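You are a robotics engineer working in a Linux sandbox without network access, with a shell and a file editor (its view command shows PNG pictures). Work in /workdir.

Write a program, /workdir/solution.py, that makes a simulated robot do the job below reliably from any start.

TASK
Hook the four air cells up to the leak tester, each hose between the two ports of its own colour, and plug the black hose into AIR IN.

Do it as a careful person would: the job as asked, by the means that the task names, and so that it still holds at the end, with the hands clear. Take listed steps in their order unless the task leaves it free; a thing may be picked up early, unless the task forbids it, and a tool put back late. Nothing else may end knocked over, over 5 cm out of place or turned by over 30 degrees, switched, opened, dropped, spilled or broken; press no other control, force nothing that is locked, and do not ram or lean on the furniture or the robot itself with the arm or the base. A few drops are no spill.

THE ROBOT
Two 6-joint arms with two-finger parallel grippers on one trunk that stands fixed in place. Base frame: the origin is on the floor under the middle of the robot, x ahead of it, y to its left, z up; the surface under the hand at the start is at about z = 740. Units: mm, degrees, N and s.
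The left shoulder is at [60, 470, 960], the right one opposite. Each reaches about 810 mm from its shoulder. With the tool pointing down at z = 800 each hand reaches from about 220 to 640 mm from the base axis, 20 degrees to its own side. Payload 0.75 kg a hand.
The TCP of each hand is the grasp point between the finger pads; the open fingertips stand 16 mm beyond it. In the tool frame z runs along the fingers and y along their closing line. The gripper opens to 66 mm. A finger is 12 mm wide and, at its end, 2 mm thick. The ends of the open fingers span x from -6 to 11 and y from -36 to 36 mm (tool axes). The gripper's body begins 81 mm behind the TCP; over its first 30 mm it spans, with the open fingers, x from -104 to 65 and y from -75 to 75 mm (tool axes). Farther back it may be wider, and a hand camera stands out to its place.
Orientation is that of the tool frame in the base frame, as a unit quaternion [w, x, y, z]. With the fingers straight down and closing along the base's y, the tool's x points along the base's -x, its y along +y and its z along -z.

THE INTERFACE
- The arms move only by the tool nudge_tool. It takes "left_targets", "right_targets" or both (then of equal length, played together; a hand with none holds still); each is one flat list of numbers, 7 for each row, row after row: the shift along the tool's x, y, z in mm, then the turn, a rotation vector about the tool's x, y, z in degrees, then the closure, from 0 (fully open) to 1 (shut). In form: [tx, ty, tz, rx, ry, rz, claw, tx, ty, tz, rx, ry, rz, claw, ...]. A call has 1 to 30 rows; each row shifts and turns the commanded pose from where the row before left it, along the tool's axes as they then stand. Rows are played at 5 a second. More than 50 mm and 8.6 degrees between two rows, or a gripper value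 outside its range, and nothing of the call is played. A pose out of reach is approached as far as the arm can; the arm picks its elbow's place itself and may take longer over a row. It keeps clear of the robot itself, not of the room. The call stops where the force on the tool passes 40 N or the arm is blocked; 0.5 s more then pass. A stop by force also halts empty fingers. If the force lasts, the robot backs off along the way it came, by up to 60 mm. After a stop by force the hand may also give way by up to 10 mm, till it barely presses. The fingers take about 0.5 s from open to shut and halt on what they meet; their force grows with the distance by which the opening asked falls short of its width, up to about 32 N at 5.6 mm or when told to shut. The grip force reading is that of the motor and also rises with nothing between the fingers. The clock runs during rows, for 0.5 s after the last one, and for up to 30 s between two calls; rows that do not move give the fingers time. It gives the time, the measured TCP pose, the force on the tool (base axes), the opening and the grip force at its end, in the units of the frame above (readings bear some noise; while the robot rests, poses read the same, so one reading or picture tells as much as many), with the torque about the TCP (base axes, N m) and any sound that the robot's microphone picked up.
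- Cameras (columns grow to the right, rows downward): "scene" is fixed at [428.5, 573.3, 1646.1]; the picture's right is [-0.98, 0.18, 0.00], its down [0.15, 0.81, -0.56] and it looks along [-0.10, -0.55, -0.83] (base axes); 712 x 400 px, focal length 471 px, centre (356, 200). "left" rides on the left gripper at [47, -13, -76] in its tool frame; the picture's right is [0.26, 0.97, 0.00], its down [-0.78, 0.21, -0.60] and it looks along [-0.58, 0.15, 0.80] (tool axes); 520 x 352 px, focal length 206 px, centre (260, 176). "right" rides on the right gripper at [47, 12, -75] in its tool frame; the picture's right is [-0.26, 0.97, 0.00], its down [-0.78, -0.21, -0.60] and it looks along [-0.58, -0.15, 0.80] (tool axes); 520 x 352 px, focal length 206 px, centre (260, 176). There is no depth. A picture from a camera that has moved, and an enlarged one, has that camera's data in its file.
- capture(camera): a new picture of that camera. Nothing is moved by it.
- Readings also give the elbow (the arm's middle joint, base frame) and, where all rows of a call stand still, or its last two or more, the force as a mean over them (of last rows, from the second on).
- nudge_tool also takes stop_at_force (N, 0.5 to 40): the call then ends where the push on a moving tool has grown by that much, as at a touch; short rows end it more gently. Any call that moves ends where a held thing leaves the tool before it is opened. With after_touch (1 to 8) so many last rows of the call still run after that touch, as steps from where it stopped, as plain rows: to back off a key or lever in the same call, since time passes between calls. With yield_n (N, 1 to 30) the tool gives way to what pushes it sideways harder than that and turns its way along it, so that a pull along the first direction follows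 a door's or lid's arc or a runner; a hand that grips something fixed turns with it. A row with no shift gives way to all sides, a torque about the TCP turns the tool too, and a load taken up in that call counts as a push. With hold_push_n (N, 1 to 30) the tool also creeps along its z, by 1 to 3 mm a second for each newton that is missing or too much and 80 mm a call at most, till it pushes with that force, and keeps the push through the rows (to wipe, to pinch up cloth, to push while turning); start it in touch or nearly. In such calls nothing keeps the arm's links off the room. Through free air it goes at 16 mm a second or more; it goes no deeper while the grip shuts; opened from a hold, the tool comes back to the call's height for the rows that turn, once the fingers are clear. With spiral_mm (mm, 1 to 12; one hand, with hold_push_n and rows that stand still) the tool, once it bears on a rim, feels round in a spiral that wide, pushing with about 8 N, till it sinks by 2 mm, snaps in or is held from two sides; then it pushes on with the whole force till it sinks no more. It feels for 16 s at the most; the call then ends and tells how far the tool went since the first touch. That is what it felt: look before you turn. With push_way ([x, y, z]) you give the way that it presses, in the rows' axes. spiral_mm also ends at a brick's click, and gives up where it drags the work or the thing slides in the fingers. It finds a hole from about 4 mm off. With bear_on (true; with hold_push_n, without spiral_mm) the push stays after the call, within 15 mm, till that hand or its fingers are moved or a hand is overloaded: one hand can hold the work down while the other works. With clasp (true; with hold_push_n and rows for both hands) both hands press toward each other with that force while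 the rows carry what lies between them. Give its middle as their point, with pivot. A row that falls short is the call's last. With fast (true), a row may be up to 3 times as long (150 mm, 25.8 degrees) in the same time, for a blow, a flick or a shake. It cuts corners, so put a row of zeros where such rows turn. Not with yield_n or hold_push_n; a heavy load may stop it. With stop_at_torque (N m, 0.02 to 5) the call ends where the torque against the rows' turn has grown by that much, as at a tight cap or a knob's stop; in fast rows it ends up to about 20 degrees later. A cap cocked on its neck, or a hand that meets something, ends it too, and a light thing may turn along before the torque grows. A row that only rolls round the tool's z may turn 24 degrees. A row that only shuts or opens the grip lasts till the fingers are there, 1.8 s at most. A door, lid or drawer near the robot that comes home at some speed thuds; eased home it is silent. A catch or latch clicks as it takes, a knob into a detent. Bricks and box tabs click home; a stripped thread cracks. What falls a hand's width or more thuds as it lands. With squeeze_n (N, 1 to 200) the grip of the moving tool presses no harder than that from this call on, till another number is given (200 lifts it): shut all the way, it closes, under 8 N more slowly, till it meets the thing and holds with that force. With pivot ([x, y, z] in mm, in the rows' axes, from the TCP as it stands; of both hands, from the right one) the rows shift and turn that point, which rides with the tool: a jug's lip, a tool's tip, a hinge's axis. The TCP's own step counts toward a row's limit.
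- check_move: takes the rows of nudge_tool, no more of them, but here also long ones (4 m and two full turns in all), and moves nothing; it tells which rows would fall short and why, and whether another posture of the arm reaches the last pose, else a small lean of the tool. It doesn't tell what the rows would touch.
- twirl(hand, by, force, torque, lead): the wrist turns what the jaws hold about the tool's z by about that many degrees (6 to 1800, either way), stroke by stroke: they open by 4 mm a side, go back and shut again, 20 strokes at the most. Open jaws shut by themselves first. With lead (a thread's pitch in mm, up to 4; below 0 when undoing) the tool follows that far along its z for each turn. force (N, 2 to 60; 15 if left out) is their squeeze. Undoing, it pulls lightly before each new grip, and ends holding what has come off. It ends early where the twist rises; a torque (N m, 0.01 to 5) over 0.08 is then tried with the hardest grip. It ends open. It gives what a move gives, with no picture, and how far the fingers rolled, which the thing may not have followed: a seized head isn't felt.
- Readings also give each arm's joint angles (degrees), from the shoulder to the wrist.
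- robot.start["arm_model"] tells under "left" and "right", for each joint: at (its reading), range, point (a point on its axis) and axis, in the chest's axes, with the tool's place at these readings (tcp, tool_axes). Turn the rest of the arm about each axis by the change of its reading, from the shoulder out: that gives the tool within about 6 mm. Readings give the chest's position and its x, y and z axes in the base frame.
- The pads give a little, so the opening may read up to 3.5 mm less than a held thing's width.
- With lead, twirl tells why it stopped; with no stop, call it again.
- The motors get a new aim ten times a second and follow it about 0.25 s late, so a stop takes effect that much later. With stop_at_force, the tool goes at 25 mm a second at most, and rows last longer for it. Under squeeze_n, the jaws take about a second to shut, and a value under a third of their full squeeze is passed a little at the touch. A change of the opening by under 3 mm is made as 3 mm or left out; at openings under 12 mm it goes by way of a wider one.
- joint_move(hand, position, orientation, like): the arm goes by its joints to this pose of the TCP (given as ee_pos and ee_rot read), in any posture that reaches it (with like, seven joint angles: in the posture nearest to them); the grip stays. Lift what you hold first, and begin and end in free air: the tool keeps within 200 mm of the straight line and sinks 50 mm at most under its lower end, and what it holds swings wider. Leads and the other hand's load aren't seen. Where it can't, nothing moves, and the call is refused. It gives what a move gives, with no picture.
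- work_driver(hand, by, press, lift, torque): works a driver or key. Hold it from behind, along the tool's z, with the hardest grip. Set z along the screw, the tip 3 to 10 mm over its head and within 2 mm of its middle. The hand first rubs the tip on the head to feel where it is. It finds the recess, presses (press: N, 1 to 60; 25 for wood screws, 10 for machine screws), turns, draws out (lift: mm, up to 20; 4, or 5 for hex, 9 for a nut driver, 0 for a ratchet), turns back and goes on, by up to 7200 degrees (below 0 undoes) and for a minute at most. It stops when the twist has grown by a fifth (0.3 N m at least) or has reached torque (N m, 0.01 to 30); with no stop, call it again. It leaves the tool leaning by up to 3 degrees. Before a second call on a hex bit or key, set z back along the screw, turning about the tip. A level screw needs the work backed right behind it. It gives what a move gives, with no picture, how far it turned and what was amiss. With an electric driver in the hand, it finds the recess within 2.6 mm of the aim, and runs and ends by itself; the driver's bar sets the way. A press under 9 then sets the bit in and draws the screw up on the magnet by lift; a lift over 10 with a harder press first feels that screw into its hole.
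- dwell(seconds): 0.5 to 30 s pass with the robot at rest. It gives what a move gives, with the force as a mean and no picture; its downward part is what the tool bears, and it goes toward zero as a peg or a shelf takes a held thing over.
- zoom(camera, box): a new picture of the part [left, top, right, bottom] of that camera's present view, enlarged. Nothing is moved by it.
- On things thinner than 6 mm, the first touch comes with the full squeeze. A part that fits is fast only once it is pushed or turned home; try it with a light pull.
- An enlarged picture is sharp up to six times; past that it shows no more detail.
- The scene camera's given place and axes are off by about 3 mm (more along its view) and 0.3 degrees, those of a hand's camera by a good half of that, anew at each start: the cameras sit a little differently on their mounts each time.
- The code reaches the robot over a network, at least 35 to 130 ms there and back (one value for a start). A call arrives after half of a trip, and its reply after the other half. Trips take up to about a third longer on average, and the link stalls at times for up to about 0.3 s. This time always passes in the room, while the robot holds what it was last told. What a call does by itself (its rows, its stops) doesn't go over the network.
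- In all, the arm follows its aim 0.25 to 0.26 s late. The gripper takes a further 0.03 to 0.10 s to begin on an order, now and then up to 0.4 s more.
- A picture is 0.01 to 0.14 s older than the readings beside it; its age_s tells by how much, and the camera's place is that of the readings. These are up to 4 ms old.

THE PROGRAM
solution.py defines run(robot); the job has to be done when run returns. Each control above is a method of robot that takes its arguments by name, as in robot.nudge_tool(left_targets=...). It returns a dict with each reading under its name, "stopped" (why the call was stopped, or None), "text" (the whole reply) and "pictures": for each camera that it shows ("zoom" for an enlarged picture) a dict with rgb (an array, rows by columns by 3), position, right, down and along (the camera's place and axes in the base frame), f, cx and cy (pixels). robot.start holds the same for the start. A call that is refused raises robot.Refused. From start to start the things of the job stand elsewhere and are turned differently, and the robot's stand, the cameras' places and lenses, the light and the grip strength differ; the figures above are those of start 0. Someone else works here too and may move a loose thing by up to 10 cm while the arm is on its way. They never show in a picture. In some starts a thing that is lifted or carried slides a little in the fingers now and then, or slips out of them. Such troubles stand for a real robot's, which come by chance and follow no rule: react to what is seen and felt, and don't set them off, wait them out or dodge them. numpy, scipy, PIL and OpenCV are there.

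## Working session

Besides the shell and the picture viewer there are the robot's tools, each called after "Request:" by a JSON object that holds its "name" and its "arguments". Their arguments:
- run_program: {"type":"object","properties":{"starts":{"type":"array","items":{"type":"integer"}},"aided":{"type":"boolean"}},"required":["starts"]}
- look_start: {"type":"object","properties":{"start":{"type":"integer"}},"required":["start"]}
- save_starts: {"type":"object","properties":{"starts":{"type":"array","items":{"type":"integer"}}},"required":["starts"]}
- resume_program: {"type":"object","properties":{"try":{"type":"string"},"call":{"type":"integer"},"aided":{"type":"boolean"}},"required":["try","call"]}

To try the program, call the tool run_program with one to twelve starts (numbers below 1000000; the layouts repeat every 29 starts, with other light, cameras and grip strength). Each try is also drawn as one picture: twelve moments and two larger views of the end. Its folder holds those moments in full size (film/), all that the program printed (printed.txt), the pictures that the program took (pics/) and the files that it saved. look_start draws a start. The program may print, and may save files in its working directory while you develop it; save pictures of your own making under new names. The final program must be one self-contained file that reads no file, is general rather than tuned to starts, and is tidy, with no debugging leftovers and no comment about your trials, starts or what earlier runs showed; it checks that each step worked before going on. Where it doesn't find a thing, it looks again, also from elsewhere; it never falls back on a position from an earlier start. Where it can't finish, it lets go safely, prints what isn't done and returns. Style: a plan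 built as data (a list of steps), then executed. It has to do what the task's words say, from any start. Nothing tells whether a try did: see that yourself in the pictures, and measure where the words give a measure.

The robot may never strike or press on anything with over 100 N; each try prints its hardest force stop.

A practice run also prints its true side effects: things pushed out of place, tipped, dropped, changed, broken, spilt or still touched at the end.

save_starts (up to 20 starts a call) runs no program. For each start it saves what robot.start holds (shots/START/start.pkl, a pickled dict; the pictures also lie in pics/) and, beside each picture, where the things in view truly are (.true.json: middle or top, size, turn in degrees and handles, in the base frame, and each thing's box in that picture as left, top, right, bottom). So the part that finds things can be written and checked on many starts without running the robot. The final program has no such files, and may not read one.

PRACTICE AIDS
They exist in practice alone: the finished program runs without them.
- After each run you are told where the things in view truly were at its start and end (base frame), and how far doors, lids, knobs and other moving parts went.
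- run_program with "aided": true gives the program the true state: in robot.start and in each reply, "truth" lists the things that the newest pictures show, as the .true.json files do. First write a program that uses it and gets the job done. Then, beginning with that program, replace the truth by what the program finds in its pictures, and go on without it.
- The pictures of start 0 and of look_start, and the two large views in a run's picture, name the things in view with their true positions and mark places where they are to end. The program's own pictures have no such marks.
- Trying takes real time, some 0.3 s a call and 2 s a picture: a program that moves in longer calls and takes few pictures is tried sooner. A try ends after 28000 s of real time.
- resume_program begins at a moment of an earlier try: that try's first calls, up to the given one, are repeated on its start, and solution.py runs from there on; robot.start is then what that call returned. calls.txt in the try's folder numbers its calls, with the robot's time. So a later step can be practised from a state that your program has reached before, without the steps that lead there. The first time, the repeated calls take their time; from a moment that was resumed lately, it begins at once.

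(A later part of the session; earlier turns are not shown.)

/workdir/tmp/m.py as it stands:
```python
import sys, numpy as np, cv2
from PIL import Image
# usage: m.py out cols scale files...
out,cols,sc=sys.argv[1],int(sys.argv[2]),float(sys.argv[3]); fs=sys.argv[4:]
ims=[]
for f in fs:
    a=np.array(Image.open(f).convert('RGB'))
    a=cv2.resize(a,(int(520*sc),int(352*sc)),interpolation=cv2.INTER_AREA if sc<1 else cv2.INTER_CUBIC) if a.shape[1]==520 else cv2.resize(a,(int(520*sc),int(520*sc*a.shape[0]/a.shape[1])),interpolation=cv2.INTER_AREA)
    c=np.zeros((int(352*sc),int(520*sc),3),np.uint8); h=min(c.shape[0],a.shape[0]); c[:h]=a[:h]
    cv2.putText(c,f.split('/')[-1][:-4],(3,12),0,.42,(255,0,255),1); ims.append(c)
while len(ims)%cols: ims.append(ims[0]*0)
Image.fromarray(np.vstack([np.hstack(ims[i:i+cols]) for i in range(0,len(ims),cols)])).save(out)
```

View /workdir/tmp/a.png

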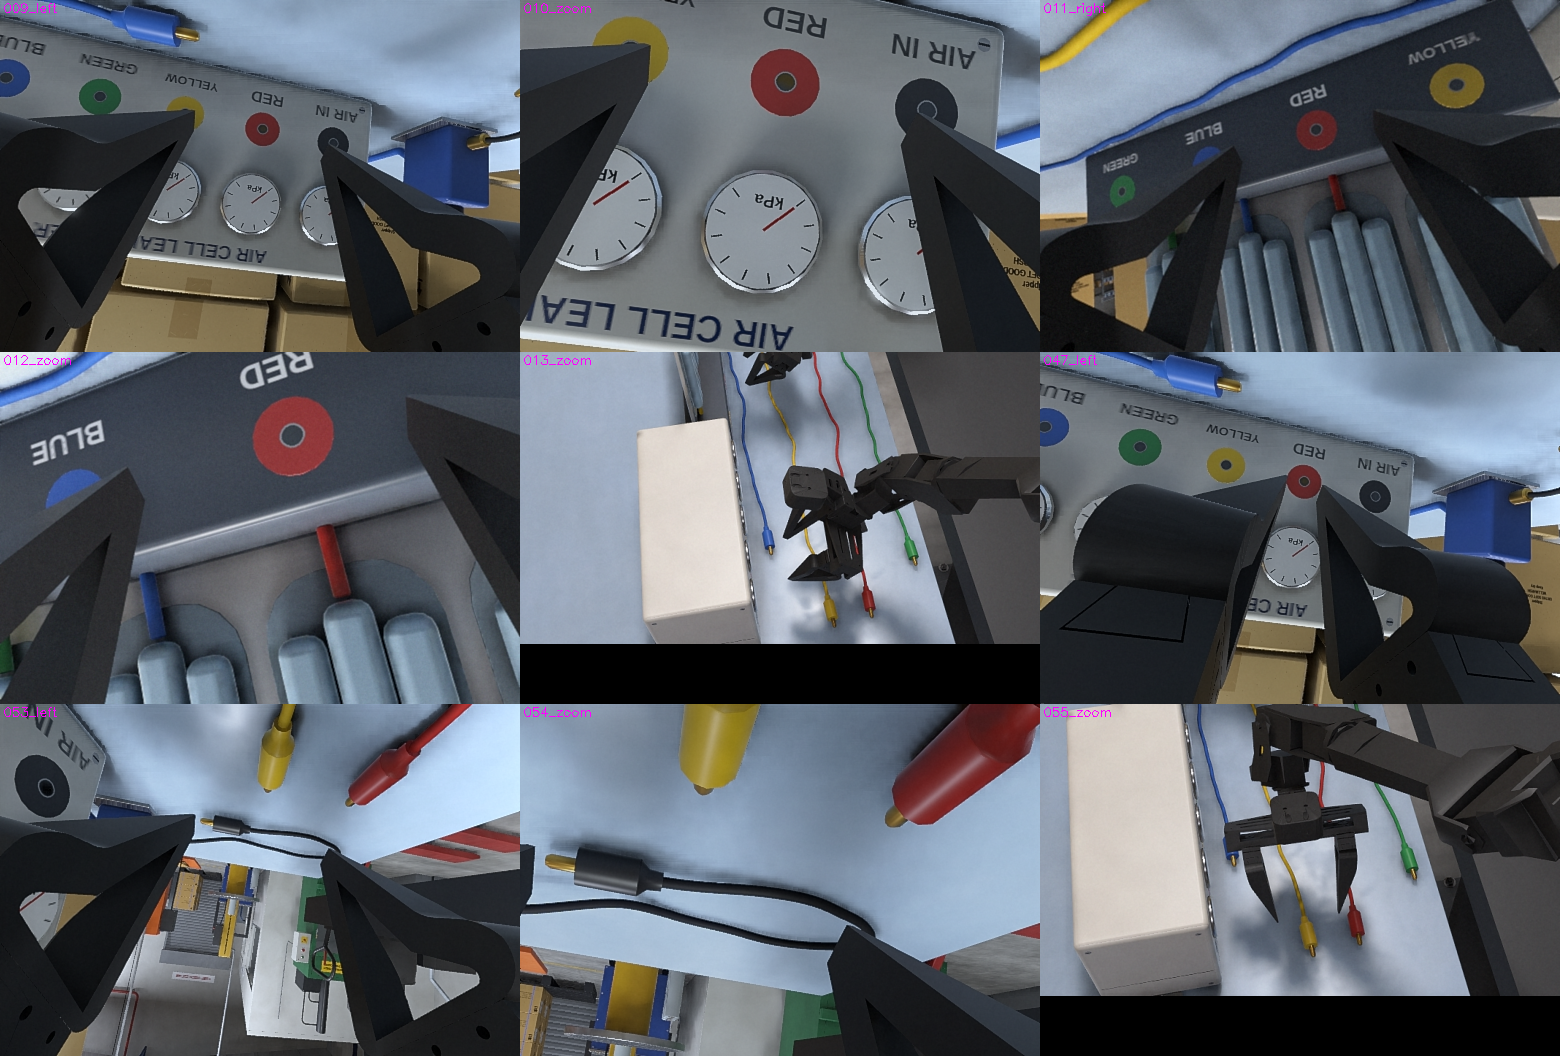

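```bash
cd /workdir; mkdir -p dev
cat > dev/kin.py <<'E'
import numpy as np, time, pickle
from scipy.spatial.transform import Rotation as Rot
def quatR(q): return Rot.from_quat([q[1],q[2],q[3],q[0]]).as_matrix()
def rotv(v): return Rot.from_rotvec(v,degrees=True).as_matrix()
def vecr(R): return Rot.from_matrix(R).as_rotvec(degrees=True)
def toolR(yaw,tilt):
    y,t=np.radians([yaw,tilt]); f=np.array([np.cos(y),np.sin(y),0]); e=np.array([0,0,1.])
    z=np.sin(t)*f-np.cos(t)*e; x=-np.cos(t)*f-np.sin(t)*e
    return np.column_stack([x,np.cross(z,x),z])
USED=[0,1,3,4,5,6]
class Chain:
    def __init__(s,start,h):
        m=start['arm_model'][h]; C=np.array(start['chest axes']).T; c=np.array(start['chest position'])
        s.at=np.array(m['at'])[USED]; s.range=np.array(m['range'])[USED]
        s.pt=np.array(m['point'])[USED]@C.T+c; s.ax=np.array(m['axis'])[USED]@C.T; s.ax/=np.linalg.norm(s.ax,axis=1)[:,None]
        s.tcp=C@m['tcp']+c; s.R=Rot.from_matrix(C@np.array(m['tool_axes']).T).as_matrix()
    def fk(s,q):
        R=np.eye(3); t=np.zeros(3); P=[];A=[]
        for a,p,d in zip(s.ax,s.pt,q-s.at):
            P.append(R@p+t);A.append(R@a)
            Rj=rotv(a*d); t=t+R@(p-Rj@p); R=R@Rj
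        p=R@s.tcp+t; P=np.array(P);A=np.array(A)
        J=np.vstack([np.radians(np.cross(A,p-P)).T,A.T])
        return p,R@s.R,J
    def ik(s,p,R,q):
        q=np.array(q,float)
        for i in range(40):
            p0,R0,J=s.fk(q); e=np.r_[p-p0,vecr(R@R0.T)]
            if np.abs(e).max()<1e-3: break
            d=np.linalg.solve(J.T@J+1e-4*np.eye(6),J.T@e); q+=d*min(1,15/np.abs(d).max())
        return q
E
cat > dev/exp2.py <<'E'
def run(robot):
    LOG=[]
    H=('left','right')
    ch={h:Chain(robot.start,h) for h in H}
    cmd={h:(np.array(robot.start[h+'_ee_pos']),quatR(robot.start[h+'_ee_rot'])) for h in H}
    last=[robot.start]
    def rows_for(h,p,R,claw,n):
        p0,R0=cmd[h]; rv=vecr(R0.T@R); rows=[]
        for i in range(n):
            rows+=list((R0@rotv(rv*i/n)).T@(p-p0)/n)+list(rv/n)+[claw]
        cmd[h]=(p,R); return [float(v) for v in rows]
    def go(T,claw=0,step=30,tag='',still=0,**kw):
        n=1
        for h,(p,R) in T.items(): n=max(n,int(np.ceil(max(np.linalg.norm(p-cmd[h][0])/step,np.linalg.norm(vecr(cmd[h][1].T@R))/7))))
        r=robot.nudge_tool(**{h+'_targets':rows_for(h,np.array(p,float),R,claw,n)+[0,0,0,0,0,0,claw]*still for h,(p,R) in T.items()},**kw)
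        last[0]=r; LOG.append(('move',tag,dict(cmd),r)); 
        if r['stopped'] or kw: print(tag,r['text'])
        return r
    def cap(h,tag='',box=None):
        r=robot.capture(camera=h) if box is None else robot.zoom(camera=h,box=box)
        LOG.append(('pic',tag,h,r)); return r
    R=toolR(0,40)
    go({'left':([350,110,900],R),'right':([370,-260,900],R)})
    for d in ([0,0,-50],[0,-60,-70],[0,60,-70],[-50,0,-30],[40,0,-80],[40,50,-95],[40,-50,-95]):
        go({'left':(np.array([350,110,900.])+d,R),'right':(np.array([370,-260,900.])+d,R)},tag='view')
        cap('left','view');cap('right','view')
    base={'left':np.array([390,110,810.]),'right':np.array([410,-260,810.])}
    go({h:(base[h],R) for h in H})
    q0={h:ch[h].ik(base[h],R,np.array(last[0][h+'_joint angles'])[USED]) for h in H}
    rng=np.random.default_rng(0); dq=np.zeros(6); amp=np.array([.9,.9,1.2,3,3,3])
    for i in range(70):
        dq=np.clip(dq+rng.normal(size=6)*amp*.55,-amp*1.3,amp*1.3)
        go({h:ch[h].fk(q0[h]+dq)[:2] for h in H},tag='id')
        if i<24: cap('left','id')
    go({'left':([380,100,860],R),'right':([350,-300,950],R)})
    Rg=toolR(96,40); f=np.array([np.cos(np.radians(96)),np.sin(np.radians(96)),0])
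    c=np.array([362,169,748.]); tcp=c-f*2-Rg[:,2]*6
    go({'left':(tcp+[0,0,60],Rg)},claw=.4); cap('left','g')
    go({'left':(tcp+[0,0,20],Rg)},claw=.4); cap('left','g')
    go({'left':(tcp+[0,0,-20],Rg)},claw=.4,step=5,stop_at_force=8,tag='down'); cap('left','g'); cap('scene','g',[300,215,400,315])
    r=robot.nudge_tool(left_targets=[0,0,0,0,0,0,1]*3); print(r['text']); cap('left','g'); cap('left','g',[200,40,380,162]); cap('scene','g',[300,215,400,315])
    r=last[0]; cmd['left']=(np.array(r['left_ee_pos']),quatR(r['left_ee_rot']))
    go({'left':(tcp+[0,0,60],Rg)},claw=1); cap('left','g'); cap('left','g',[200,40,380,162]); cap('scene','g',[300,200,400,300])
    go({'left':([400,140,800],R)},claw=1); cap('left','g'); r=cap('left','g',[200,40,380,162]); print(r['truth']); cap('scene','g',[280,190,380,290])
    pickle.dump((robot.start,LOG),open('log.pkl','wb'))
E
cat dev/kin.py dev/exp2.py > solution.py
```

```text
(no output)
```

Request:
{"name": "run_program", "arguments": {"starts": [0], "aided": true}}

```text
start 0: the program ran to its end; ended at 91 s after 137 calls; force stops 0; side effects: lt yellow hose a is still touched; picture: runs/005_start0/film.png
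truly, at the start (base frame, mm): green hose middle [238.0, -223.0, 743.0]; green hose plug middle [226.0, 95.0, 748.0], turned 5.0 degrees; green hose plug middle [246.0, -542.0, 748.0], turned -2.0 degrees; red hose middle [301.0, -154.0, 743.0]; red hose plug middle [306.0, 165.0, 748.0], turned 12.0 degrees; red hose plug middle [292.0, -472.0, 748.0], turned -10.0 degrees; blue hose middle [449.0, -280.0, 743.0]; blue hose plug middle [433.0, 38.0, 748.0], turned 4.0 degrees; blue hose plug middle [459.0, -599.0, 748.0], turned 1.0 degrees; yellow hose middle [379.0, -149.0, 743.0]; yellow hose plug middle [362.0, 169.0, 748.0], turned 6.0 degrees; yellow hose plug middle [392.0, -468.0, 748.0], turned -1.0 degrees; black hose middle [332.0, 302.0, 746.0]; black hose plug middle [390.0, 267.0, 748.0], turned 64.0 degrees
truly, at the end (base frame, mm): green hose middle [238.0, -223.0, 743.0]; green hose plug middle [226.0, 95.0, 748.0], turned 5.0 degrees; red hose middle [301.0, -154.0, 743.0]; red hose plug middle [306.0, 165.0, 748.0], turned 12.0 degrees; red hose plug middle [292.0, -472.0, 748.0], turned -10.0 degrees; blue hose middle [449.0, -280.0, 743.0]; blue hose plug middle [433.0, 38.0, 748.0], turned 4.0 degrees; blue hose plug middle [459.0, -599.0, 748.0], turned 1.0 degrees; yellow hose middle [347.0, -110.0, 750.0]; yellow hose plug middle [409.0, 141.0, 782.0], turned -113.0 degrees; yellow hose plug middle [391.0, -422.0, 748.0], turned 8.0 degrees; black hose middle [332.0, 302.0, 746.0]; black hose plug middle [390.0, 267.0, 748.0], turned 64.0 degrees
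er_gap: 66.0
right_gripper_force: 0.1
right_joint angles: [46.7, -13.9, 0.0, 137.0, -49.0, 38.4, 81.4]
right_elbow: [50.1, -480.9, 1266.0]
left joints allow a turn about the tool's z of: [330.0, -20.0]
chest position: [0.1, -0.2, 959.8]
chest axes: [[1.0, 0.0, 0.0], [0.0, 1.0, 0.0], [0.0, 0.0, 1.0]]
[{'name': 'green hose', 'centre': [238.0, -223.0, 743.0], 'corners': [[245.0, -519.0, 748.0], [245.0, -519.0, 748.0], [227.0, 73.0, 748.0], [227.0, 73.0, 748.0]], 'top_z': 748.0}, {'name': 'green hose plug', 'centre': [226.0, 95.0, 748.0], 'size': [16.0, 16.0, 49.0], 'yaw': 5.0, 'tilt': 90, 'foot_top_z': [740.0, 756.0]}, {'name': 'green hose plug', 'centre': [246.0, -542.0, 748.0], 'size': [16.0, 16.0, 49.0], 'yaw': -2.0, 'tilt': 90, 'foot_top_z': [740.0, 756.0]}, {'name': 'red hose', 'centre': [301.0, -154.0, 743.0], 'corners': [[292.0, -450.0, 748.0], [306.0, 142.0, 748.0], [306.0, 142.0, 748.0], [292.0, -450.0, 748.0]], 'top_z': 748.0}, {'name': 'red hose plug', 'centre': [306.0, 165.0, 748.0], 'size': [16.0, 16.0, 49.0], 'yaw': 12.0, 'tilt': 90, 'foot_top_z': [740.0, 756.0]}, {'name': 'red hose plug', 'centre': [292.0, -472.0, 748.0], 'size': [16.0, 16.0, 49.0], 'yaw': -10.0, 'tilt': 90, 'foot_top_z': [740.0, 756.0]}, {'name': 'blue hose', 'centre': [449.0, -280.0, 743.0], 'corners': [[458.0, -576.0, 748.0], [458.0, -576.0, 748.0], [434.0, 15.0, 748.0], [434.0, 15.0, 748.0]], 'top_z': 748.0}, {'name': 'blue hose plug', 'centre': [433.0, 38.0, 748.0], 'size': [16.0, 16.0, 49.0], 'yaw': 4.0, 'tilt': 90, 'foot_top_z': [739.0, 757.0]}, {'name': 'blue hose plug', 'centre': [459.0, -599.0, 748.0], 'size': [16.0, 16.0, 49.0], 'yaw': 1.0, 'tilt': 90, 'foot_top_z': [739.0, 757.0]}, {'name': 'yellow hose', 'centre': [347.0, -110.0, 750.0], 'corners': [[387.0, -400.0, 748.0], [387.0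, -400.0, 748.0], [387.0, 142.0, 782.0], [340.0, 128.0, 772.0]], 'top_z': 782.0}, {'name': 'yellow hose plug', 'centre': [409.0, 141.0, 782.0], 'size': [16.0, 16.0, 49.0], 'yaw': -113.0, 'tilt': 90, 'foot_top_z': [774.0, 790.0]}, {'name': 'yellow hose plug', 'centre': [391.0, -422.0, 748.0], 'size': [16.0, 16.0, 49.0], 'yaw': 8.0, 'tilt': 90, 'foot_top_z': [739.0, 757.0]}, {'name': 'black hose', 'centre': [332.0, 302.0, 746.0], 'corners': [[454.0, 300.0, 760.0], [454.0, 300.0, 760.0], [264.0, 329.0, 742.0], [253.0, 298.0, 742.0]], 'top_z': 762.0}, {'name': 'black hose plug', 'centre': [390.0, 267.0, 748.0], 'size': [16.0, 16.0, 49.0], 'yaw': 64.0, 'tilt': 90, 'foot_top_z': [740.0, 756.0]}]
```

```bash
cd /workdir/runs/005_start0; grep -E "^(down|time|left_ee|left_f|left_grip|stop|The|the)" printed.txt | head -30; cd pics; python3 /workdir/tmp/m.py /workdir/tmp/a.png 3 1 $(ls *.png | tail -13 | head -12)
```

```text
down time: 84.2
left_ee_pos: [361.9, 162.0, 756.3]
left_ee_rot: [-0.228, 0.7, -0.627, -0.254]
left_force: [1.7, -3.5, 1.7]
left_finger_gap: 39.8
left_gripper_force: 0.0
stopped in row 7 (left hand): the force on the tool changed by as much as was asked; the commanded pose now lies on the row's line, as far along as the tool got
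time: 86.0
left_ee_pos: [361.5, 161.9, 756.4]
left_ee_rot: [-0.226, 0.699, -0.629, -0.256]
left_force: [-3.8, 3.1, 0.4]
left_finger_gap: 14.6
left_gripper_force: 32.3
```

View /workdir/tmp/a.png

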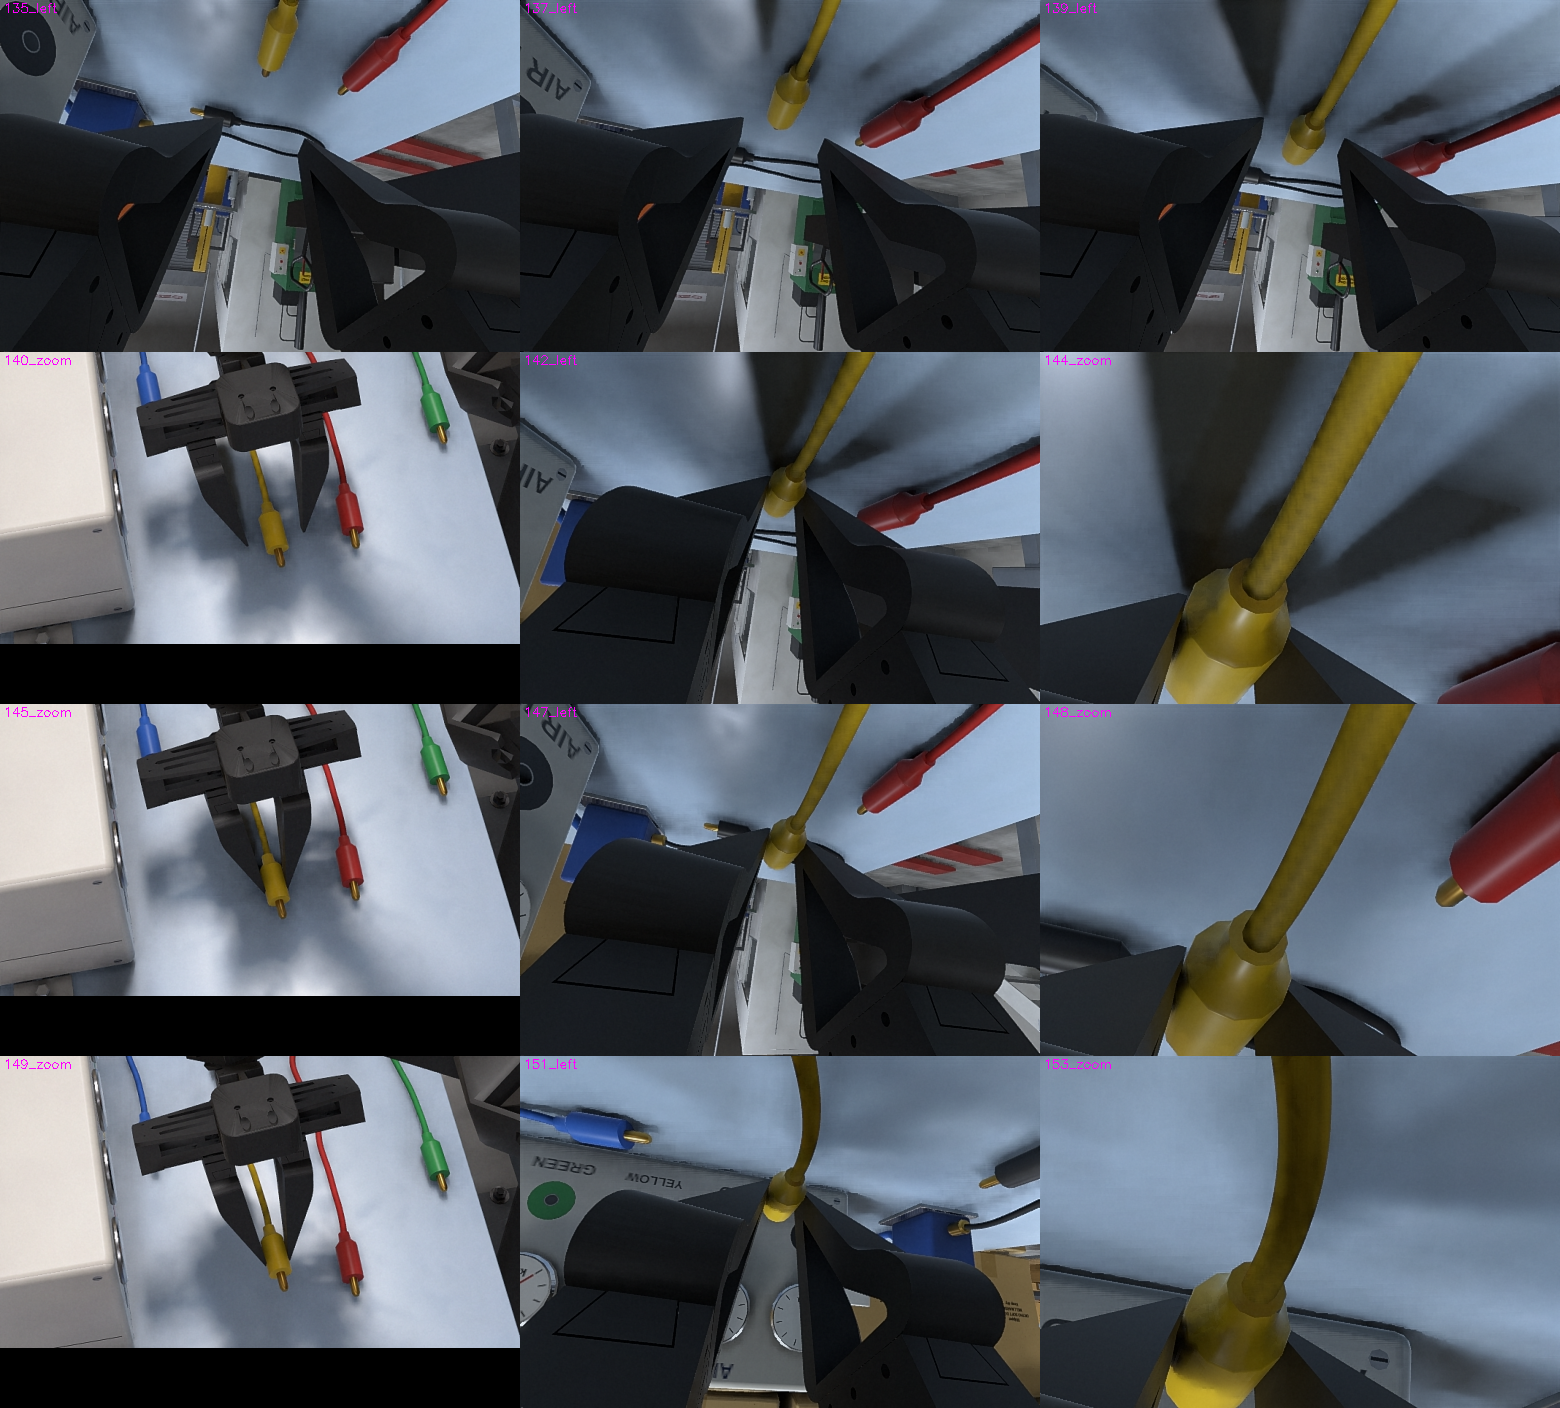

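```bash
cd /workdir; cat > tmp/an1.py <<'E'
import sys; sys.path.insert(0,'dev')
from kin import *
import matplotlib; matplotlib.use('Agg'); import matplotlib.pyplot as plt
st,LOG=pickle.load(open('runs/005_start0/log.pkl','rb'))
fig,ax=plt.subplots(4,6,figsize=(18,9))
for k,h in enumerate(('left','right')):
    ch=Chain(st,h); QC=[];QM=[];QJ=[]
    for kind,tag,c,r in LOG:
        if kind=='move' and tag=='id':
            qj=np.array(r[h+'_joint angles'])[USED]
            QC.append(ch.ik(*c[h],qj)); QM.append(ch.ik(np.array(r[h+'_ee_pos']),quatR(r[h+'_ee_rot']),qj)); QJ.append(qj)
    QC,QM,QJ=map(np.array,(QC,QM,QJ))
    print(h,'ik-j',(QM-QJ).mean(0).round(2),(QM-QJ).std(0).round(2))
    for j in range(6):
        ax[2*k,j].plot(QC[:40,j],'.-');ax[2*k,j].plot(QM[:40,j],'.-')
        ax[2*k+1,j].plot(np.diff(QM[:,j]),(QC-QM)[1:,j],'.'); ax[2*k+1,j].grid()
plt.tight_layout();plt.savefig('tmp/a.png',dpi=80)
E
python3 tmp/an1.py
```

```text
Traceback (most recent call last):
  File "/workdir/tmp/an1.py", line 3, in <module>
    import matplotlib; matplotlib.use('Agg'); import matplotlib.pyplot as plt
    ^^^^^^^^^^^^^^^^^
ModuleNotFoundError: No module named 'matplotlib'
```

```bash
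cd /workdir; which gcc g++ cc; pip list 2>/dev/null | head -20; cat > dev/plot.py <<'E'
import numpy as np, cv2
COL=[(200,0,0),(0,120,255),(0,160,0),(255,120,0),(160,0,160)]
def panel(series,w=260,h=190,line=True,title=''):
    im=np.full((h,w,3),255,np.uint8)
    X=np.concatenate([s[0] for s in series]);Y=np.concatenate([s[1] for s in series])
    x0,x1,y0,y1=X.min(),X.max()+1e-9,Y.min(),Y.max()+1e-9
    f=lambda x,y:(int(8+(x-x0)/(x1-x0)*(w-16)),int(h-14-(y-y0)/(y1-y0)*(h-28)))
    if y0<0<y1: cv2.line(im,f(x0,0),f(x1,0),(200,200,200))
    if x0<0<x1: cv2.line(im,f(0,y0),f(0,y1),(200,200,200))
    for (x,y),c in zip(series,COL):
        P=[f(a,b) for a,b in zip(x,y)]
        for p in P: cv2.circle(im,p,2,c,-1)
        if line: cv2.polylines(im,[np.array(P)],False,c)
    cv2.putText(im,'%s y %.2f..%.2f'%(title,y0,y1),(2,10),0,.36,(0,0,0));cv2.putText(im,'x %.2f..%.2f'%(x0,x1),(2,h-2),0,.36,(0,0,0))
    cv2.rectangle(im,(0,0),(w-1,h-1),(0,0,0)); return im
def save(rows,f='tmp/a.png'): cv2.imwrite(f,np.vstack([np.hstack(r) for r in rows])[...,::-1])
E
cat > tmp/an1.py <<'E'
import sys; sys.path.insert(0,'dev')
from kin import *; from plot import *
st,LOG=pickle.load(open('runs/005_start0/log.pkl','rb'))
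rows=[]
for k,h in enumerate(('left','right')):
    ch=Chain(st,h); QC=[];QM=[];QJ=[]
    for kind,tag,c,r in LOG:
        if kind=='move' and tag=='id':
            qj=np.array(r[h+'_joint angles'])[USED]
            QC.append(ch.ik(*c[h],qj)); QM.append(ch.ik(np.array(r[h+'_ee_pos']),quatR(r[h+'_ee_rot']),qj)); QJ.append(qj)
    QC,QM,QJ=map(np.array,(QC,QM,QJ))
    print(h,'ik-j',(QM-QJ).mean(0).round(2),(QM-QJ).std(0).round(2))
    rows.append([panel([(np.arange(30),QC[:30,j]),(np.arange(30),QM[:30,j])]) for j in range(6)])
    rows.append([panel([(np.diff(QM[:,j]),(QC-QM)[1:,j])],line=False) for j in range(6)])
save(rows)
E
python3 tmp/an1.py
```

```text
left ik-j [ 0.   -0.05  0.1  -0.02  0.    0.06] [0.04 0.04 0.05 0.11 0.07 0.1 ]
right ik-j [ 0.03 -0.02 -0.07  0.2   0.   -0.21] [0.05 0.04 0.04 0.17 0.08 0.17]which: no gcc in (/usr/local/sbin:/usr/local/bin:/usr/sbin:/usr/bin:/sbin:/bin)
which: no g++ in (/usr/local/sbin:/usr/local/bin:/usr/sbin:/usr/bin:/sbin:/bin)
which: no cc in (/usr/local/sbin:/usr/local/bin:/usr/sbin:/usr/bin:/sbin:/bin)
```

View /workdir/tmp/a.png

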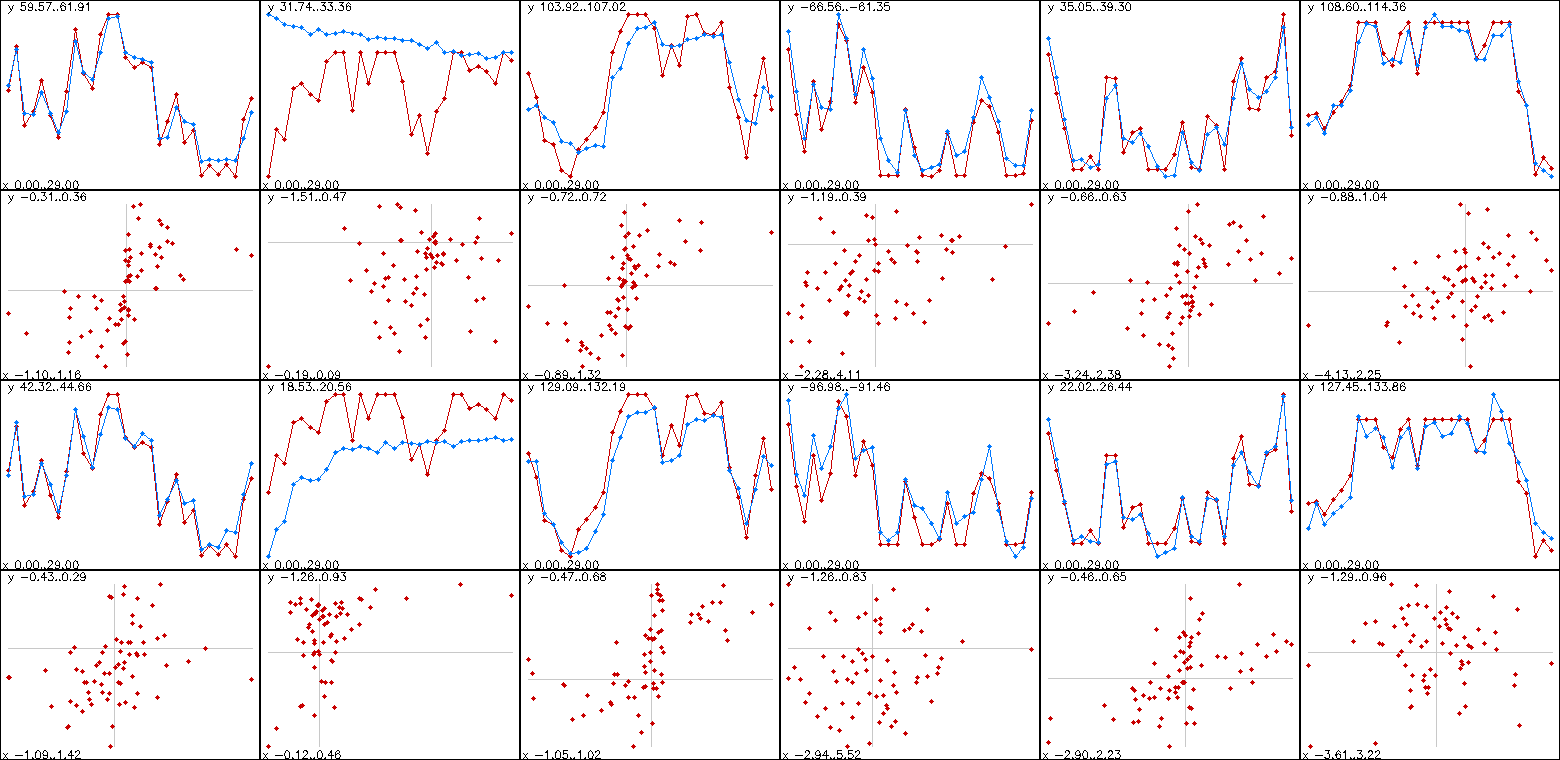

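```bash
cd /workdir
cat > tmp/an2.py <<'E'
import sys; sys.path.insert(0,'dev')
from kin import *
import cv2
from scipy.optimize import least_squares
from scipy.ndimage import map_coordinates
st,LOG=pickle.load(open('runs/005_start0/log.pkl','rb'))
HUE={'red':0,'yellow':48,'green':138,'blue':222}
def discs(p):
    rgb=p['rgb']; hsv=cv2.cvtColor(rgb.astype(np.float32)/255,cv2.COLOR_RGB2HSV); out={}
    for c,h in HUE.items():
        m=((np.abs((hsv[...,0]-h+180)%360-180)<18)&(hsv[...,1]>.5)&(hsv[...,2]>.2)).astype(np.uint8)
        cs,hi=cv2.findContours(m,cv2.RETR_CCOMP,cv2.CHAIN_APPROX_NONE)
        for k,ct in enumerate(cs):
            if hi[0][k][3]>=0 or hi[0][k][2]<0 or len(ct)<30: continue
            e=cv2.fitEllipse(ct); A=np.pi*e[1][0]*e[1][1]/4
            if abs(cv2.contourArea(ct)/A-1)>.02 or e[1][0]/e[1][1]<.5 or A>6000: continue
            P=ct[:,0].astype(float); N=P-e[0]; N/=np.linalg.norm(N,axis=1)[:,None]
            t=np.arange(-3,4.01,.25); Q=P[:,None]+N[:,None]*t[None,:,None]
            pr=np.stack([map_coordinates(rgb[...,i].astype(float),[Q[...,1],Q[...,0]],order=1) for i in range(3)],-1)
            a,b=pr[:,:3].mean(1),pr[:,-3:].mean(1); w=((pr-b[:,None])*(a-b)[:,None]).sum(-1)/((a-b)**2).sum(-1)[:,None]
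            out[c]=P+N*(t[0]-.125+w.sum(1)*.25)[:,None]+.5
    return out
def rays(p,P): return np.c_[(P[:,0]-p['cx'])/p['f'],(P[:,1]-p['cy'])/p['f'],np.ones(len(P))]
for h,order,c0 in (('left',['red','yellow','green','blue'],[470,110,780]),('right',['yellow','red','blue','green'],[490,-260,775])):
    V=[]
    for kind,tag,c,r in LOG:
        if kind=='pic' and c==h and tag in('view','id'):
            p=r['pictures'][h]; d=discs(p)
            if len(d)>=2: V.append((p,d,tag,r))
    def res(x,ret=False):
        s=np.r_[0,-1,-x[0],-x[1]]*SP; rad=x[2]; out=[]
        for k,(p,d,tag,r) in enumerate(V):
            v=x[3+6*k:9+6*k]; R=rotv(v[3:])@np.column_stack([p['right'],p['down'],p['along']]); o=np.array(p['position'])-c0+v[:3]
            for c,P in d.items():
                D=rays(p,P)@R.T; X=o+D*(-o[0]/D[:,0])[:,None]
                out.append(np.hypot(X[:,1]-s[order.index(c)]-SP,X[:,2])-rad)
        return np.concatenate(out)
    SP=60 if h=='left' else 85
    V=[v for v in V if v[2]=='view']+[v for v in V if v[2]=='id'][:24]
    s=least_squares(res,np.r_[2,3,13,np.zeros(6*len(V))],loss='soft_l1',f_scale=.2,max_nfev=60)
    print(h,s.x[:3],np.median(np.abs(s.fun)))
    for k,(p,d,tag,r) in enumerate(V):
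        v=s.x[3+6*k:9+6*k]; o=np.array(p['position']); tcp=np.array(r[h+'_ee_pos'])
        print(tag,len(d),o,'cam',v.round(1),'tcp err',(v[:3]+rotv(v[3:])@(tcp-o)-(tcp-o)).round(1))
E
time python3 tmp/an2.py
```

```text
left [ 1.79945552  2.54041974 13.32548919] 0.8319879773250651Traceback (most recent call last):
  File "/workdir/tmp/an2.py", line 43, in <module>
    v=s.x[3+6*k:9+6*k]; o=np.array(p['position']); tcp=np.array(r[h+'_ee_pos'])
                                                                ~^^^^^^^^^^^^^
KeyError: 'left_ee_pos'

real	0m10.686s
user	0m15.792s
sys	0m0.401s
```

```bash
cd /workdir; python3 - <<'E'
import re
s=open('tmp/an2.py').read()
s=s.replace("        if kind=='pic' and c==h","        if kind=='move': lr=r\n        if kind=='pic' and c==h").replace("V.append((p,d,tag,r))","V.append((p,d,tag,lr))")
s=s.replace("    s=least_squares(res,np.r_[2,3,13,np.zeros(6*len(V))],loss='soft_l1',f_scale=.2,max_nfev=60)","""    for p,d,tag,r in V[:8]:
        R=np.column_stack([p['right'],p['down'],p['along']]); o=np.array(p['position'])
        print(o,{c:((lambda D:(o+D*((c0[0]-o[0])/D[:,0])[:,None]))(rays(p,P)@R.T)).mean(0)[1:].round(1).tolist() for c,P in d.items()})
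    continue""")
open('tmp/an2b.py','w').write(s)
E
python3 tmp/an2b.py
```

```text
[267.   93.9 887.5] {'red': [115.8, 777.0], 'green': [-2.7, 783.9], 'blue': [-60.1, 786.9]}
[266.8  38.  862.4] {'red': [119.6, 775.3], 'yellow': [58.6, 778.4]}
[303.3  98.6 854.4] {'red': [116.0, 778.9], 'blue': [-59.7, 788.6]}
[299.8  91.9 828.4] {'red': [117.2, 779.5], 'yellow': [56.1, 782.3]}
[307.5  93.2 830.1] {'red': [117.0, 779.4], 'yellow': [56.6, 782.2]}
[304.7  89.8 830.1] {'red': [117.7, 779.3], 'yellow': [57.1, 782.2]}
[304.5  86.5 832.1] {'red': [117.8, 778.7], 'yellow': [57.0, 781.6]}
[306.8  86.6 832.8] {'red': [117.7, 778.8], 'yellow': [57.0, 781.9]}
[ 289.9 -245.6  883.2] {'red': [-253.5, 779.9], 'yellow': [-156.5, 772.8]}
[ 287.6 -305.2  857.3] {'yellow': [-139.6, 772.3], 'blue': [-337.1, 784.9]}
[ 286.6 -188.4  862. ] {'red': [-257.4, 787.2], 'yellow': [-163.7, 780.6], 'blue': [-22.1, 771.4]}
[ 237.  -245.8  895. ] {'red': [-249.7, 783.4], 'blue': [-16.0, 767.6]}
```

```bash
cd /workdir
cat > dev/exp3.py <<'E'
def run(robot):
    LOG=[]
    H=('left','right')
    ch={h:Chain(robot.start,h) for h in H}
    q={h:ch[h].at.copy() for h in H}
    cmd={h:ch[h].fk(q[h])[:2] for h in H}
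    last=[robot.start]
    def go(T,claw=0,tag=''):
        n=1
        for h in T:
            p,R,_=ch[h].fk(T[h]); n=max(n,int(np.ceil(max(np.linalg.norm(p-cmd[h][0])/30,np.linalg.norm(vecr(cmd[h][1].T@R))/6,np.abs(T[h]-q[h]).max()/10))))
        rows={h:[] for h in T}
        for h in T:
            for i in range(n):
                p,R,_=ch[h].fk(q[h]+(T[h]-q[h])*(i+1)/n); p0,R0=cmd[h]
                rows[h]+=[float(v) for v in list(R0.T@(p-p0))+list(vecr(R0.T@R))+[claw]]; cmd[h]=(p,R)
            q[h]=T[h]
        for k in range(0,n,30):
            r=robot.nudge_tool(**{h+'_targets':rows[h][7*k:7*k+210] for h in T})
            if r['stopped']: print(r['text'])
        last[0]=r; LOG.append(('move',tag,dict(q),r))
    def cap(h,tag='',box=None):
        r=robot.capture(camera=h) if box is None else robot.zoom(camera=h,box=box)
        LOG.append(('pic',tag,h,r)); return r
    b=np.array([t['centre'] for t in robot.start['truth'] if t['name']=='black hose plug'][0])
    tgt={'left':np.array([b[0]+80,b[1]-205,780]),'right':np.array([b[0]+95,b[1]-560,778])}
    def ik(h,p,R):
        qq=q[h]; p0,R0,_=ch[h].fk(qq); rv=vecr(R0.T@R)
        for s in np.linspace(0,1,8)[1:]: qq=ch[h].ik(p0+(p-p0)*s,R0@rotv(rv*s),qq)
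        ok=np.all(qq>ch[h].range[:,0]+4)&np.all(qq<ch[h].range[:,1]-4)&(np.linalg.norm(ch[h].fk(qq)[0]-p)<.1)
        return qq if ok else None
    go({h:ik(h,np.array([110,s*190,1100.]),toolR(-s*60,0)) for h,s in zip(H,(1,-1))},tag='park'); cap('scene','park')
    go({h:ik(h,np.array([300,y,960.]),toolR(0,40)) for h,y in zip(H,(130,-260))},tag='survey')
    for h in H: cap(h,'survey')
    rng=np.random.default_rng(1)
    for i in range(22):
        T={}
        for h,s in zip(H,(1,-1)):
            while True:
                R=toolR(s*rng.uniform(-45,50),rng.uniform(5,50))@rotv([0,0,rng.uniform(-25,25)])
                along=np.array([-.58,.15*s,.8]); down=np.array([-.78,.21*s,-.6]); d=along-down*.55; d/=np.linalg.norm(d)
                p=tgt[h]-R@d*rng.uniform(190,300)-R@np.array([47,-13*s,-76])
                if p[2]<830 or p[0]>b[0]-20 or p[0]<230 or (R@d)[2]<-.8 or (h=='left' and p[1]<-20) or (h=='right' and p[1]>-250): continue
                T[h]=ik(h,p,R)
                if T[h] is not None and abs(T[h][4])>15: break
        go(T,tag='view')
        for h in H: cap(h,'view')
    go({h:ik(h,np.array([300,y,960.]),toolR(0,20)) for h,y in zip(H,(130,-360))})
    for t in robot.start['truth']:
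        if t['name'] in('red hose plug','black hose plug') and t['centre'][1]>0:
            c=np.array(t['centre']); a=t['yaw']
            for yaw,tilt in ((a,0),(a,30)) if 'red' in t['name'] else ((a,0),):
                R=toolR(yaw,tilt); p=c-R@np.array([-.35,.13,.93])*115-R@np.array([47,-13,-76])
                go({'left':ik('left',p+[0,0,40],R)});go({'left':ik('left',p,R)},tag='plug'); cap('left','plug'); cap('left','plug',[185,60,335,162])
    pickle.dump((robot.start,LOG),open('log.pkl','wb'))
E
cat dev/kin.py dev/exp3.py > solution.py
```

```text
(no output)
```

Request:
{"name": "run_program", "arguments": {"starts": [0,8,14,6], "aided": true}}

```text
start 0: the program crashed; ended at 3 s after 3 calls; force stops 0; side effects: none; picture: runs/006_start0/film.png
truly, at the start (base frame, mm): green hose middle [238.0, -223.0, 743.0]; green hose plug middle [226.0, 95.0, 748.0], turned 5.0 degrees; green hose plug middle [246.0, -542.0, 748.0], turned -2.0 degrees; red hose middle [301.0, -154.0, 743.0]; red hose plug middle [306.0, 165.0, 748.0], turned 12.0 degrees; red hose plug middle [292.0, -472.0, 748.0], turned -10.0 degrees; blue hose middle [449.0, -280.0, 743.0]; blue hose plug middle [433.0, 38.0, 748.0], turned 4.0 degrees; blue hose plug middle [459.0, -599.0, 748.0], turned 1.0 degrees; yellow hose middle [379.0, -149.0, 743.0]; yellow hose plug middle [362.0, 169.0, 748.0], turned 6.0 degrees; yellow hose plug middle [392.0, -468.0, 748.0], turned -1.0 degrees; black hose middle [332.0, 302.0, 746.0]; black hose plug middle [390.0, 267.0, 748.0], turned 64.0 degrees
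truly, at the end (base frame, mm): green hose middle [238.0, -223.0, 743.0]; green hose plug middle [226.0, 95.0, 748.0], turned 5.0 degrees; green hose plug middle [246.0, -542.0, 748.0], turned -2.0 degrees; red hose middle [301.0, -154.0, 743.0]; red hose plug middle [306.0, 165.0, 748.0], turned 12.0 degrees; red hose plug middle [292.0, -472.0, 748.0], turned -10.0 degrees; blue hose middle [449.0, -280.0, 743.0]; blue hose plug middle [433.0, 38.0, 748.0], turned 4.0 degrees; blue hose plug middle [459.0, -599.0, 748.0], turned 1.0 degrees; yellow hose middle [379.0, -149.0, 743.0]; yellow hose plug middle [362.0, 169.0, 748.0], turned 6.0 degrees; yellow hose plug middle [392.0, -468.0, 748.0], turned -1.0 degrees; black hose middle [332.0, 302.0, 746.0]; black hose plug middle [390.0, 267.0, 748.0], turned 64.0 degrees
Traceback (most recent call last):
  File "solution.py", line 64, in run
    go({h:ik(h,np.array([300,y,960.]),toolR(0,40)) for h,y in zip(H,(130,-260))},tag='survey')
    ~~^^^^^^^^^^^^^^^^^^^^^^^^^^^^^^^^^^^^^^^^^^^^^^^^^^^^^^^^^^^^^^^^^^^^^^^^^^^^^^^^^^^^^^^^
  File "solution.py", line 50, in go
    r=robot.nudge_tool(**{h+'_targets':rows[h][7*k:7*k+210] for h in T})
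Refused: row 1 steps farther than a row can; nothing moved

start 8: the program crashed; ended at 3 s after 3 calls; force stops 0; side effects: none; picture: runs/006_start8/film.png
truly, at the start (base frame, mm): green hose middle [290.0, -98.0, 743.0]; green hose plug middle [280.0, 220.0, 748.0], turned 4.0 degrees; green hose plug middle [296.0, -417.0, 748.0], turned -2.0 degrees; red hose middle [329.0, -19.0, 743.0]; red hose plug middle [302.0, 299.0, 748.0], turned 18.0 degrees; red hose plug middle [352.0, -336.0, 748.0], turned -4.0 degrees; blue hose middle [416.0, -159.0, 744.0]; blue hose plug middle [392.0, 156.0, 748.0], turned -1.0 degrees; blue hose plug middle [458.0, -472.0, 748.0], turned 2.0 degrees; yellow hose middle [436.0, -70.0, 743.0]; yellow hose plug middle [461.0, 248.0, 748.0], turned -3.0 degrees; yellow hose plug middle [406.0, -387.0, 748.0], turned -1.0 degrees; black hose middle [395.0, 359.0, 746.0]; black hose plug middle [476.0, 307.0, 748.0], turned 48.0 degrees
truly, at the end (base frame, mm): green hose middle [290.0, -98.0, 743.0]; green hose plug middle [280.0, 220.0, 748.0], turned 4.0 degrees; green hose plug middle [296.0, -417.0, 748.0], turned -2.0 degrees; red hose middle [329.0, -19.0, 743.0]; red hose plug middle [302.0, 299.0, 748.0], turned 18.0 degrees; red hose plug middle [352.0, -336.0, 748.0], turned -4.0 degrees; blue hose middle [416.0, -159.0, 744.0]; blue hose plug middle [392.0, 156.0, 748.0], turned -1.0 degrees; blue hose plug middle [458.0, -472.0, 748.0], turned 2.0 degrees; yellow hose middle [436.0, -70.0, 743.0]; yellow hose plug middle [461.0, 248.0, 748.0], turned -3.0 degrees; yellow hose plug middle [406.0, -387.0, 748.0], turned -1.0 degrees; black hose middle [395.0, 359.0, 746.0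]; black hose plug middle [476.0, 307.0, 748.0], turned 48.0 degrees
Traceback (most recent call last):
  File "solution.py", line 64, in run
    go({h:ik(h,np.array([300,y,960.]),toolR(0,40)) for h,y in zip(H,(130,-260))},tag='survey')
    ~~^^^^^^^^^^^^^^^^^^^^^^^^^^^^^^^^^^^^^^^^^^^^^^^^^^^^^^^^^^^^^^^^^^^^^^^^^^^^^^^^^^^^^^^^
  File "solution.py", line 50, in go
    r=robot.nudge_tool(**{h+'_targets':rows[h][7*k:7*k+210] for h in T})
Refused: row 1 steps farther than a row can; nothing moved

start 14: the program crashed; ended at 3 s after 3 calls; force stops 0; side effects: none; picture: runs/006_start14/film.png
truly, at the start (base frame, mm): green hose middle [441.0, -164.0, 743.0]; green hose plug middle [466.0, 153.0, 748.0], turned -1.0 degrees; green hose plug middle [413.0, -482.0, 748.0], turned -9.0 degrees; red hose middle [366.0, -33.0, 743.0]; red hose plug middle [339.0, 284.0, 748.0], turned 18.0 degrees; red hose plug middle [390.0, -351.0, 748.0], turned -4.0 degrees; blue hose middle [475.0, -70.0, 746.0]; blue hose plug middle [529.0, 234.0, 748.0], turned -177.0 degrees; blue hose plug middle [450.0, -378.0, 748.0], turned 178.0 degrees; yellow hose middle [479.0, -97.0, 743.0]; yellow hose plug middle [493.0, 219.0, 748.0], turned -13.0 degrees; yellow hose plug middle [478.0, -415.0, 748.0], turned -6.0 degrees; black hose middle [444.0, 358.0, 746.0]; black hose plug middle [522.0, 305.0, 748.0], turned 43.0 degrees
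truly, at the end (base frame, mm): green hose middle [441.0, -164.0, 743.0]; green hose plug middle [466.0, 153.0, 748.0], turned -1.0 degrees; green hose plug middle [413.0, -482.0, 748.0], turned -9.0 degrees; red hose middle [366.0, -33.0, 743.0]; red hose plug middle [339.0, 284.0, 748.0], turned 18.0 degrees; red hose plug middle [390.0, -351.0, 748.0], turned -4.0 degrees; blue hose middle [475.0, -70.0, 746.0]; blue hose plug middle [529.0, 234.0, 748.0], turned -177.0 degrees; blue hose plug middle [450.0, -378.0, 748.0], turned 178.0 degrees; yellow hose middle [479.0, -97.0, 743.0]; yellow hose plug middle [493.0, 219.0, 748.0], turned -13.0 degrees; yellow hose plug middle [478.0, -415.0, 748.0], turned -6.0 degrees; black hose middle [444.0, 358.0, 746.0]; black hose plug middle [522.0, 305.0, 748.0], turned 43.0 degrees
Traceback (most recent call last):
  File "solution.py", line 64, in run
    go({h:ik(h,np.array([300,y,960.]),toolR(0,40)) for h,y in zip(H,(130,-260))},tag='survey')
    ~~^^^^^^^^^^^^^^^^^^^^^^^^^^^^^^^^^^^^^^^^^^^^^^^^^^^^^^^^^^^^^^^^^^^^^^^^^^^^^^^^^^^^^^^^
  File "solution.py", line 50, in go
    r=robot.nudge_tool(**{h+'_targets':rows[h][7*k:7*k+210] for h in T})
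Refused: row 1 steps farther than a row can; nothing moved

start 6: the program crashed; ended at 3 s after 3 calls; force stops 0; side effects: none; picture: runs/006_start6/film.png
truly, at the start (base frame, mm): green hose middle [375.0, -340.0, 744.0]; green hose plug middle [311.0, -29.0, 748.0], turned 7.0 degrees; green hose plug middle [426.0, -655.0, 748.0], turned 9.0 degrees; red hose middle [343.0, -175.0, 743.0]; red hose plug middle [342.0, 140.0, 748.0], turned 155.0 degrees; red hose plug middle [345.0, -491.0, 748.0], turned -7.0 degrees; blue hose middle [446.0, -297.0, 744.0]; blue hose plug middle [342.0, -2.0, 748.0], turned -130.0 degrees; blue hose plug middle [487.0, -612.0, 748.0], turned -168.0 degrees; yellow hose middle [393.0, -189.0, 743.0]; yellow hose plug middle [397.0, 124.0, 748.0], turned -1.0 degrees; yellow hose plug middle [449.0, -498.0, 748.0], turned 8.0 degrees; black hose middle [384.0, 246.0, 746.0]; black hose plug middle [447.0, 207.0, 748.0], turned 57.0 degrees
truly, at the end (base frame, mm): green hose middle [375.0, -340.0, 744.0]; green hose plug middle [311.0, -29.0, 748.0], turned 7.0 degrees; green hose plug middle [426.0, -655.0, 748.0], turned 9.0 degrees; red hose middle [343.0, -175.0, 743.0]; red hose plug middle [342.0, 140.0, 748.0], turned 155.0 degrees; red hose plug middle [345.0, -491.0, 748.0], turned -7.0 degrees; blue hose middle [446.0, -297.0, 744.0]; blue hose plug middle [342.0, -2.0, 748.0], turned -130.0 degrees; blue hose plug middle [487.0, -612.0, 748.0], turned -168.0 degrees; yellow hose middle [393.0, -189.0, 743.0]; yellow hose plug middle [397.0, 124.0, 748.0], turned -1.0 degrees; yellow hose plug middle [449.0, -498.0, 748.0], turned 8.0 degrees; black hose middle [384.0, 246.0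, 746.0]; black hose plug middle [447.0, 207.0, 748.0], turned 57.0 degrees
Traceback (most recent call last):
  File "solution.py", line 64, in run
    go({h:ik(h,np.array([300,y,960.]),toolR(0,40)) for h,y in zip(H,(130,-260))},tag='survey')
    ~~^^^^^^^^^^^^^^^^^^^^^^^^^^^^^^^^^^^^^^^^^^^^^^^^^^^^^^^^^^^^^^^^^^^^^^^^^^^^^^^^^^^^^^^^
  File "solution.py", line 50, in go
    r=robot.nudge_tool(**{h+'_targets':rows[h][7*k:7*k+210] for h in T})
Refused: row 1 steps farther than a row can; nothing moved
```

```bash
cd /workdir; ls runs; for d in runs/00[6-9]*; do wc -l $d/printed.txt; done
```

```text
002_start1
004_start0
005_start0
006_start0
006_start14
006_start6
006_start8
16 runs/006_start0/printed.txt
16 runs/006_start14/printed.txt
16 runs/006_start6/printed.txt
16 runs/006_start8/printed.txt
```

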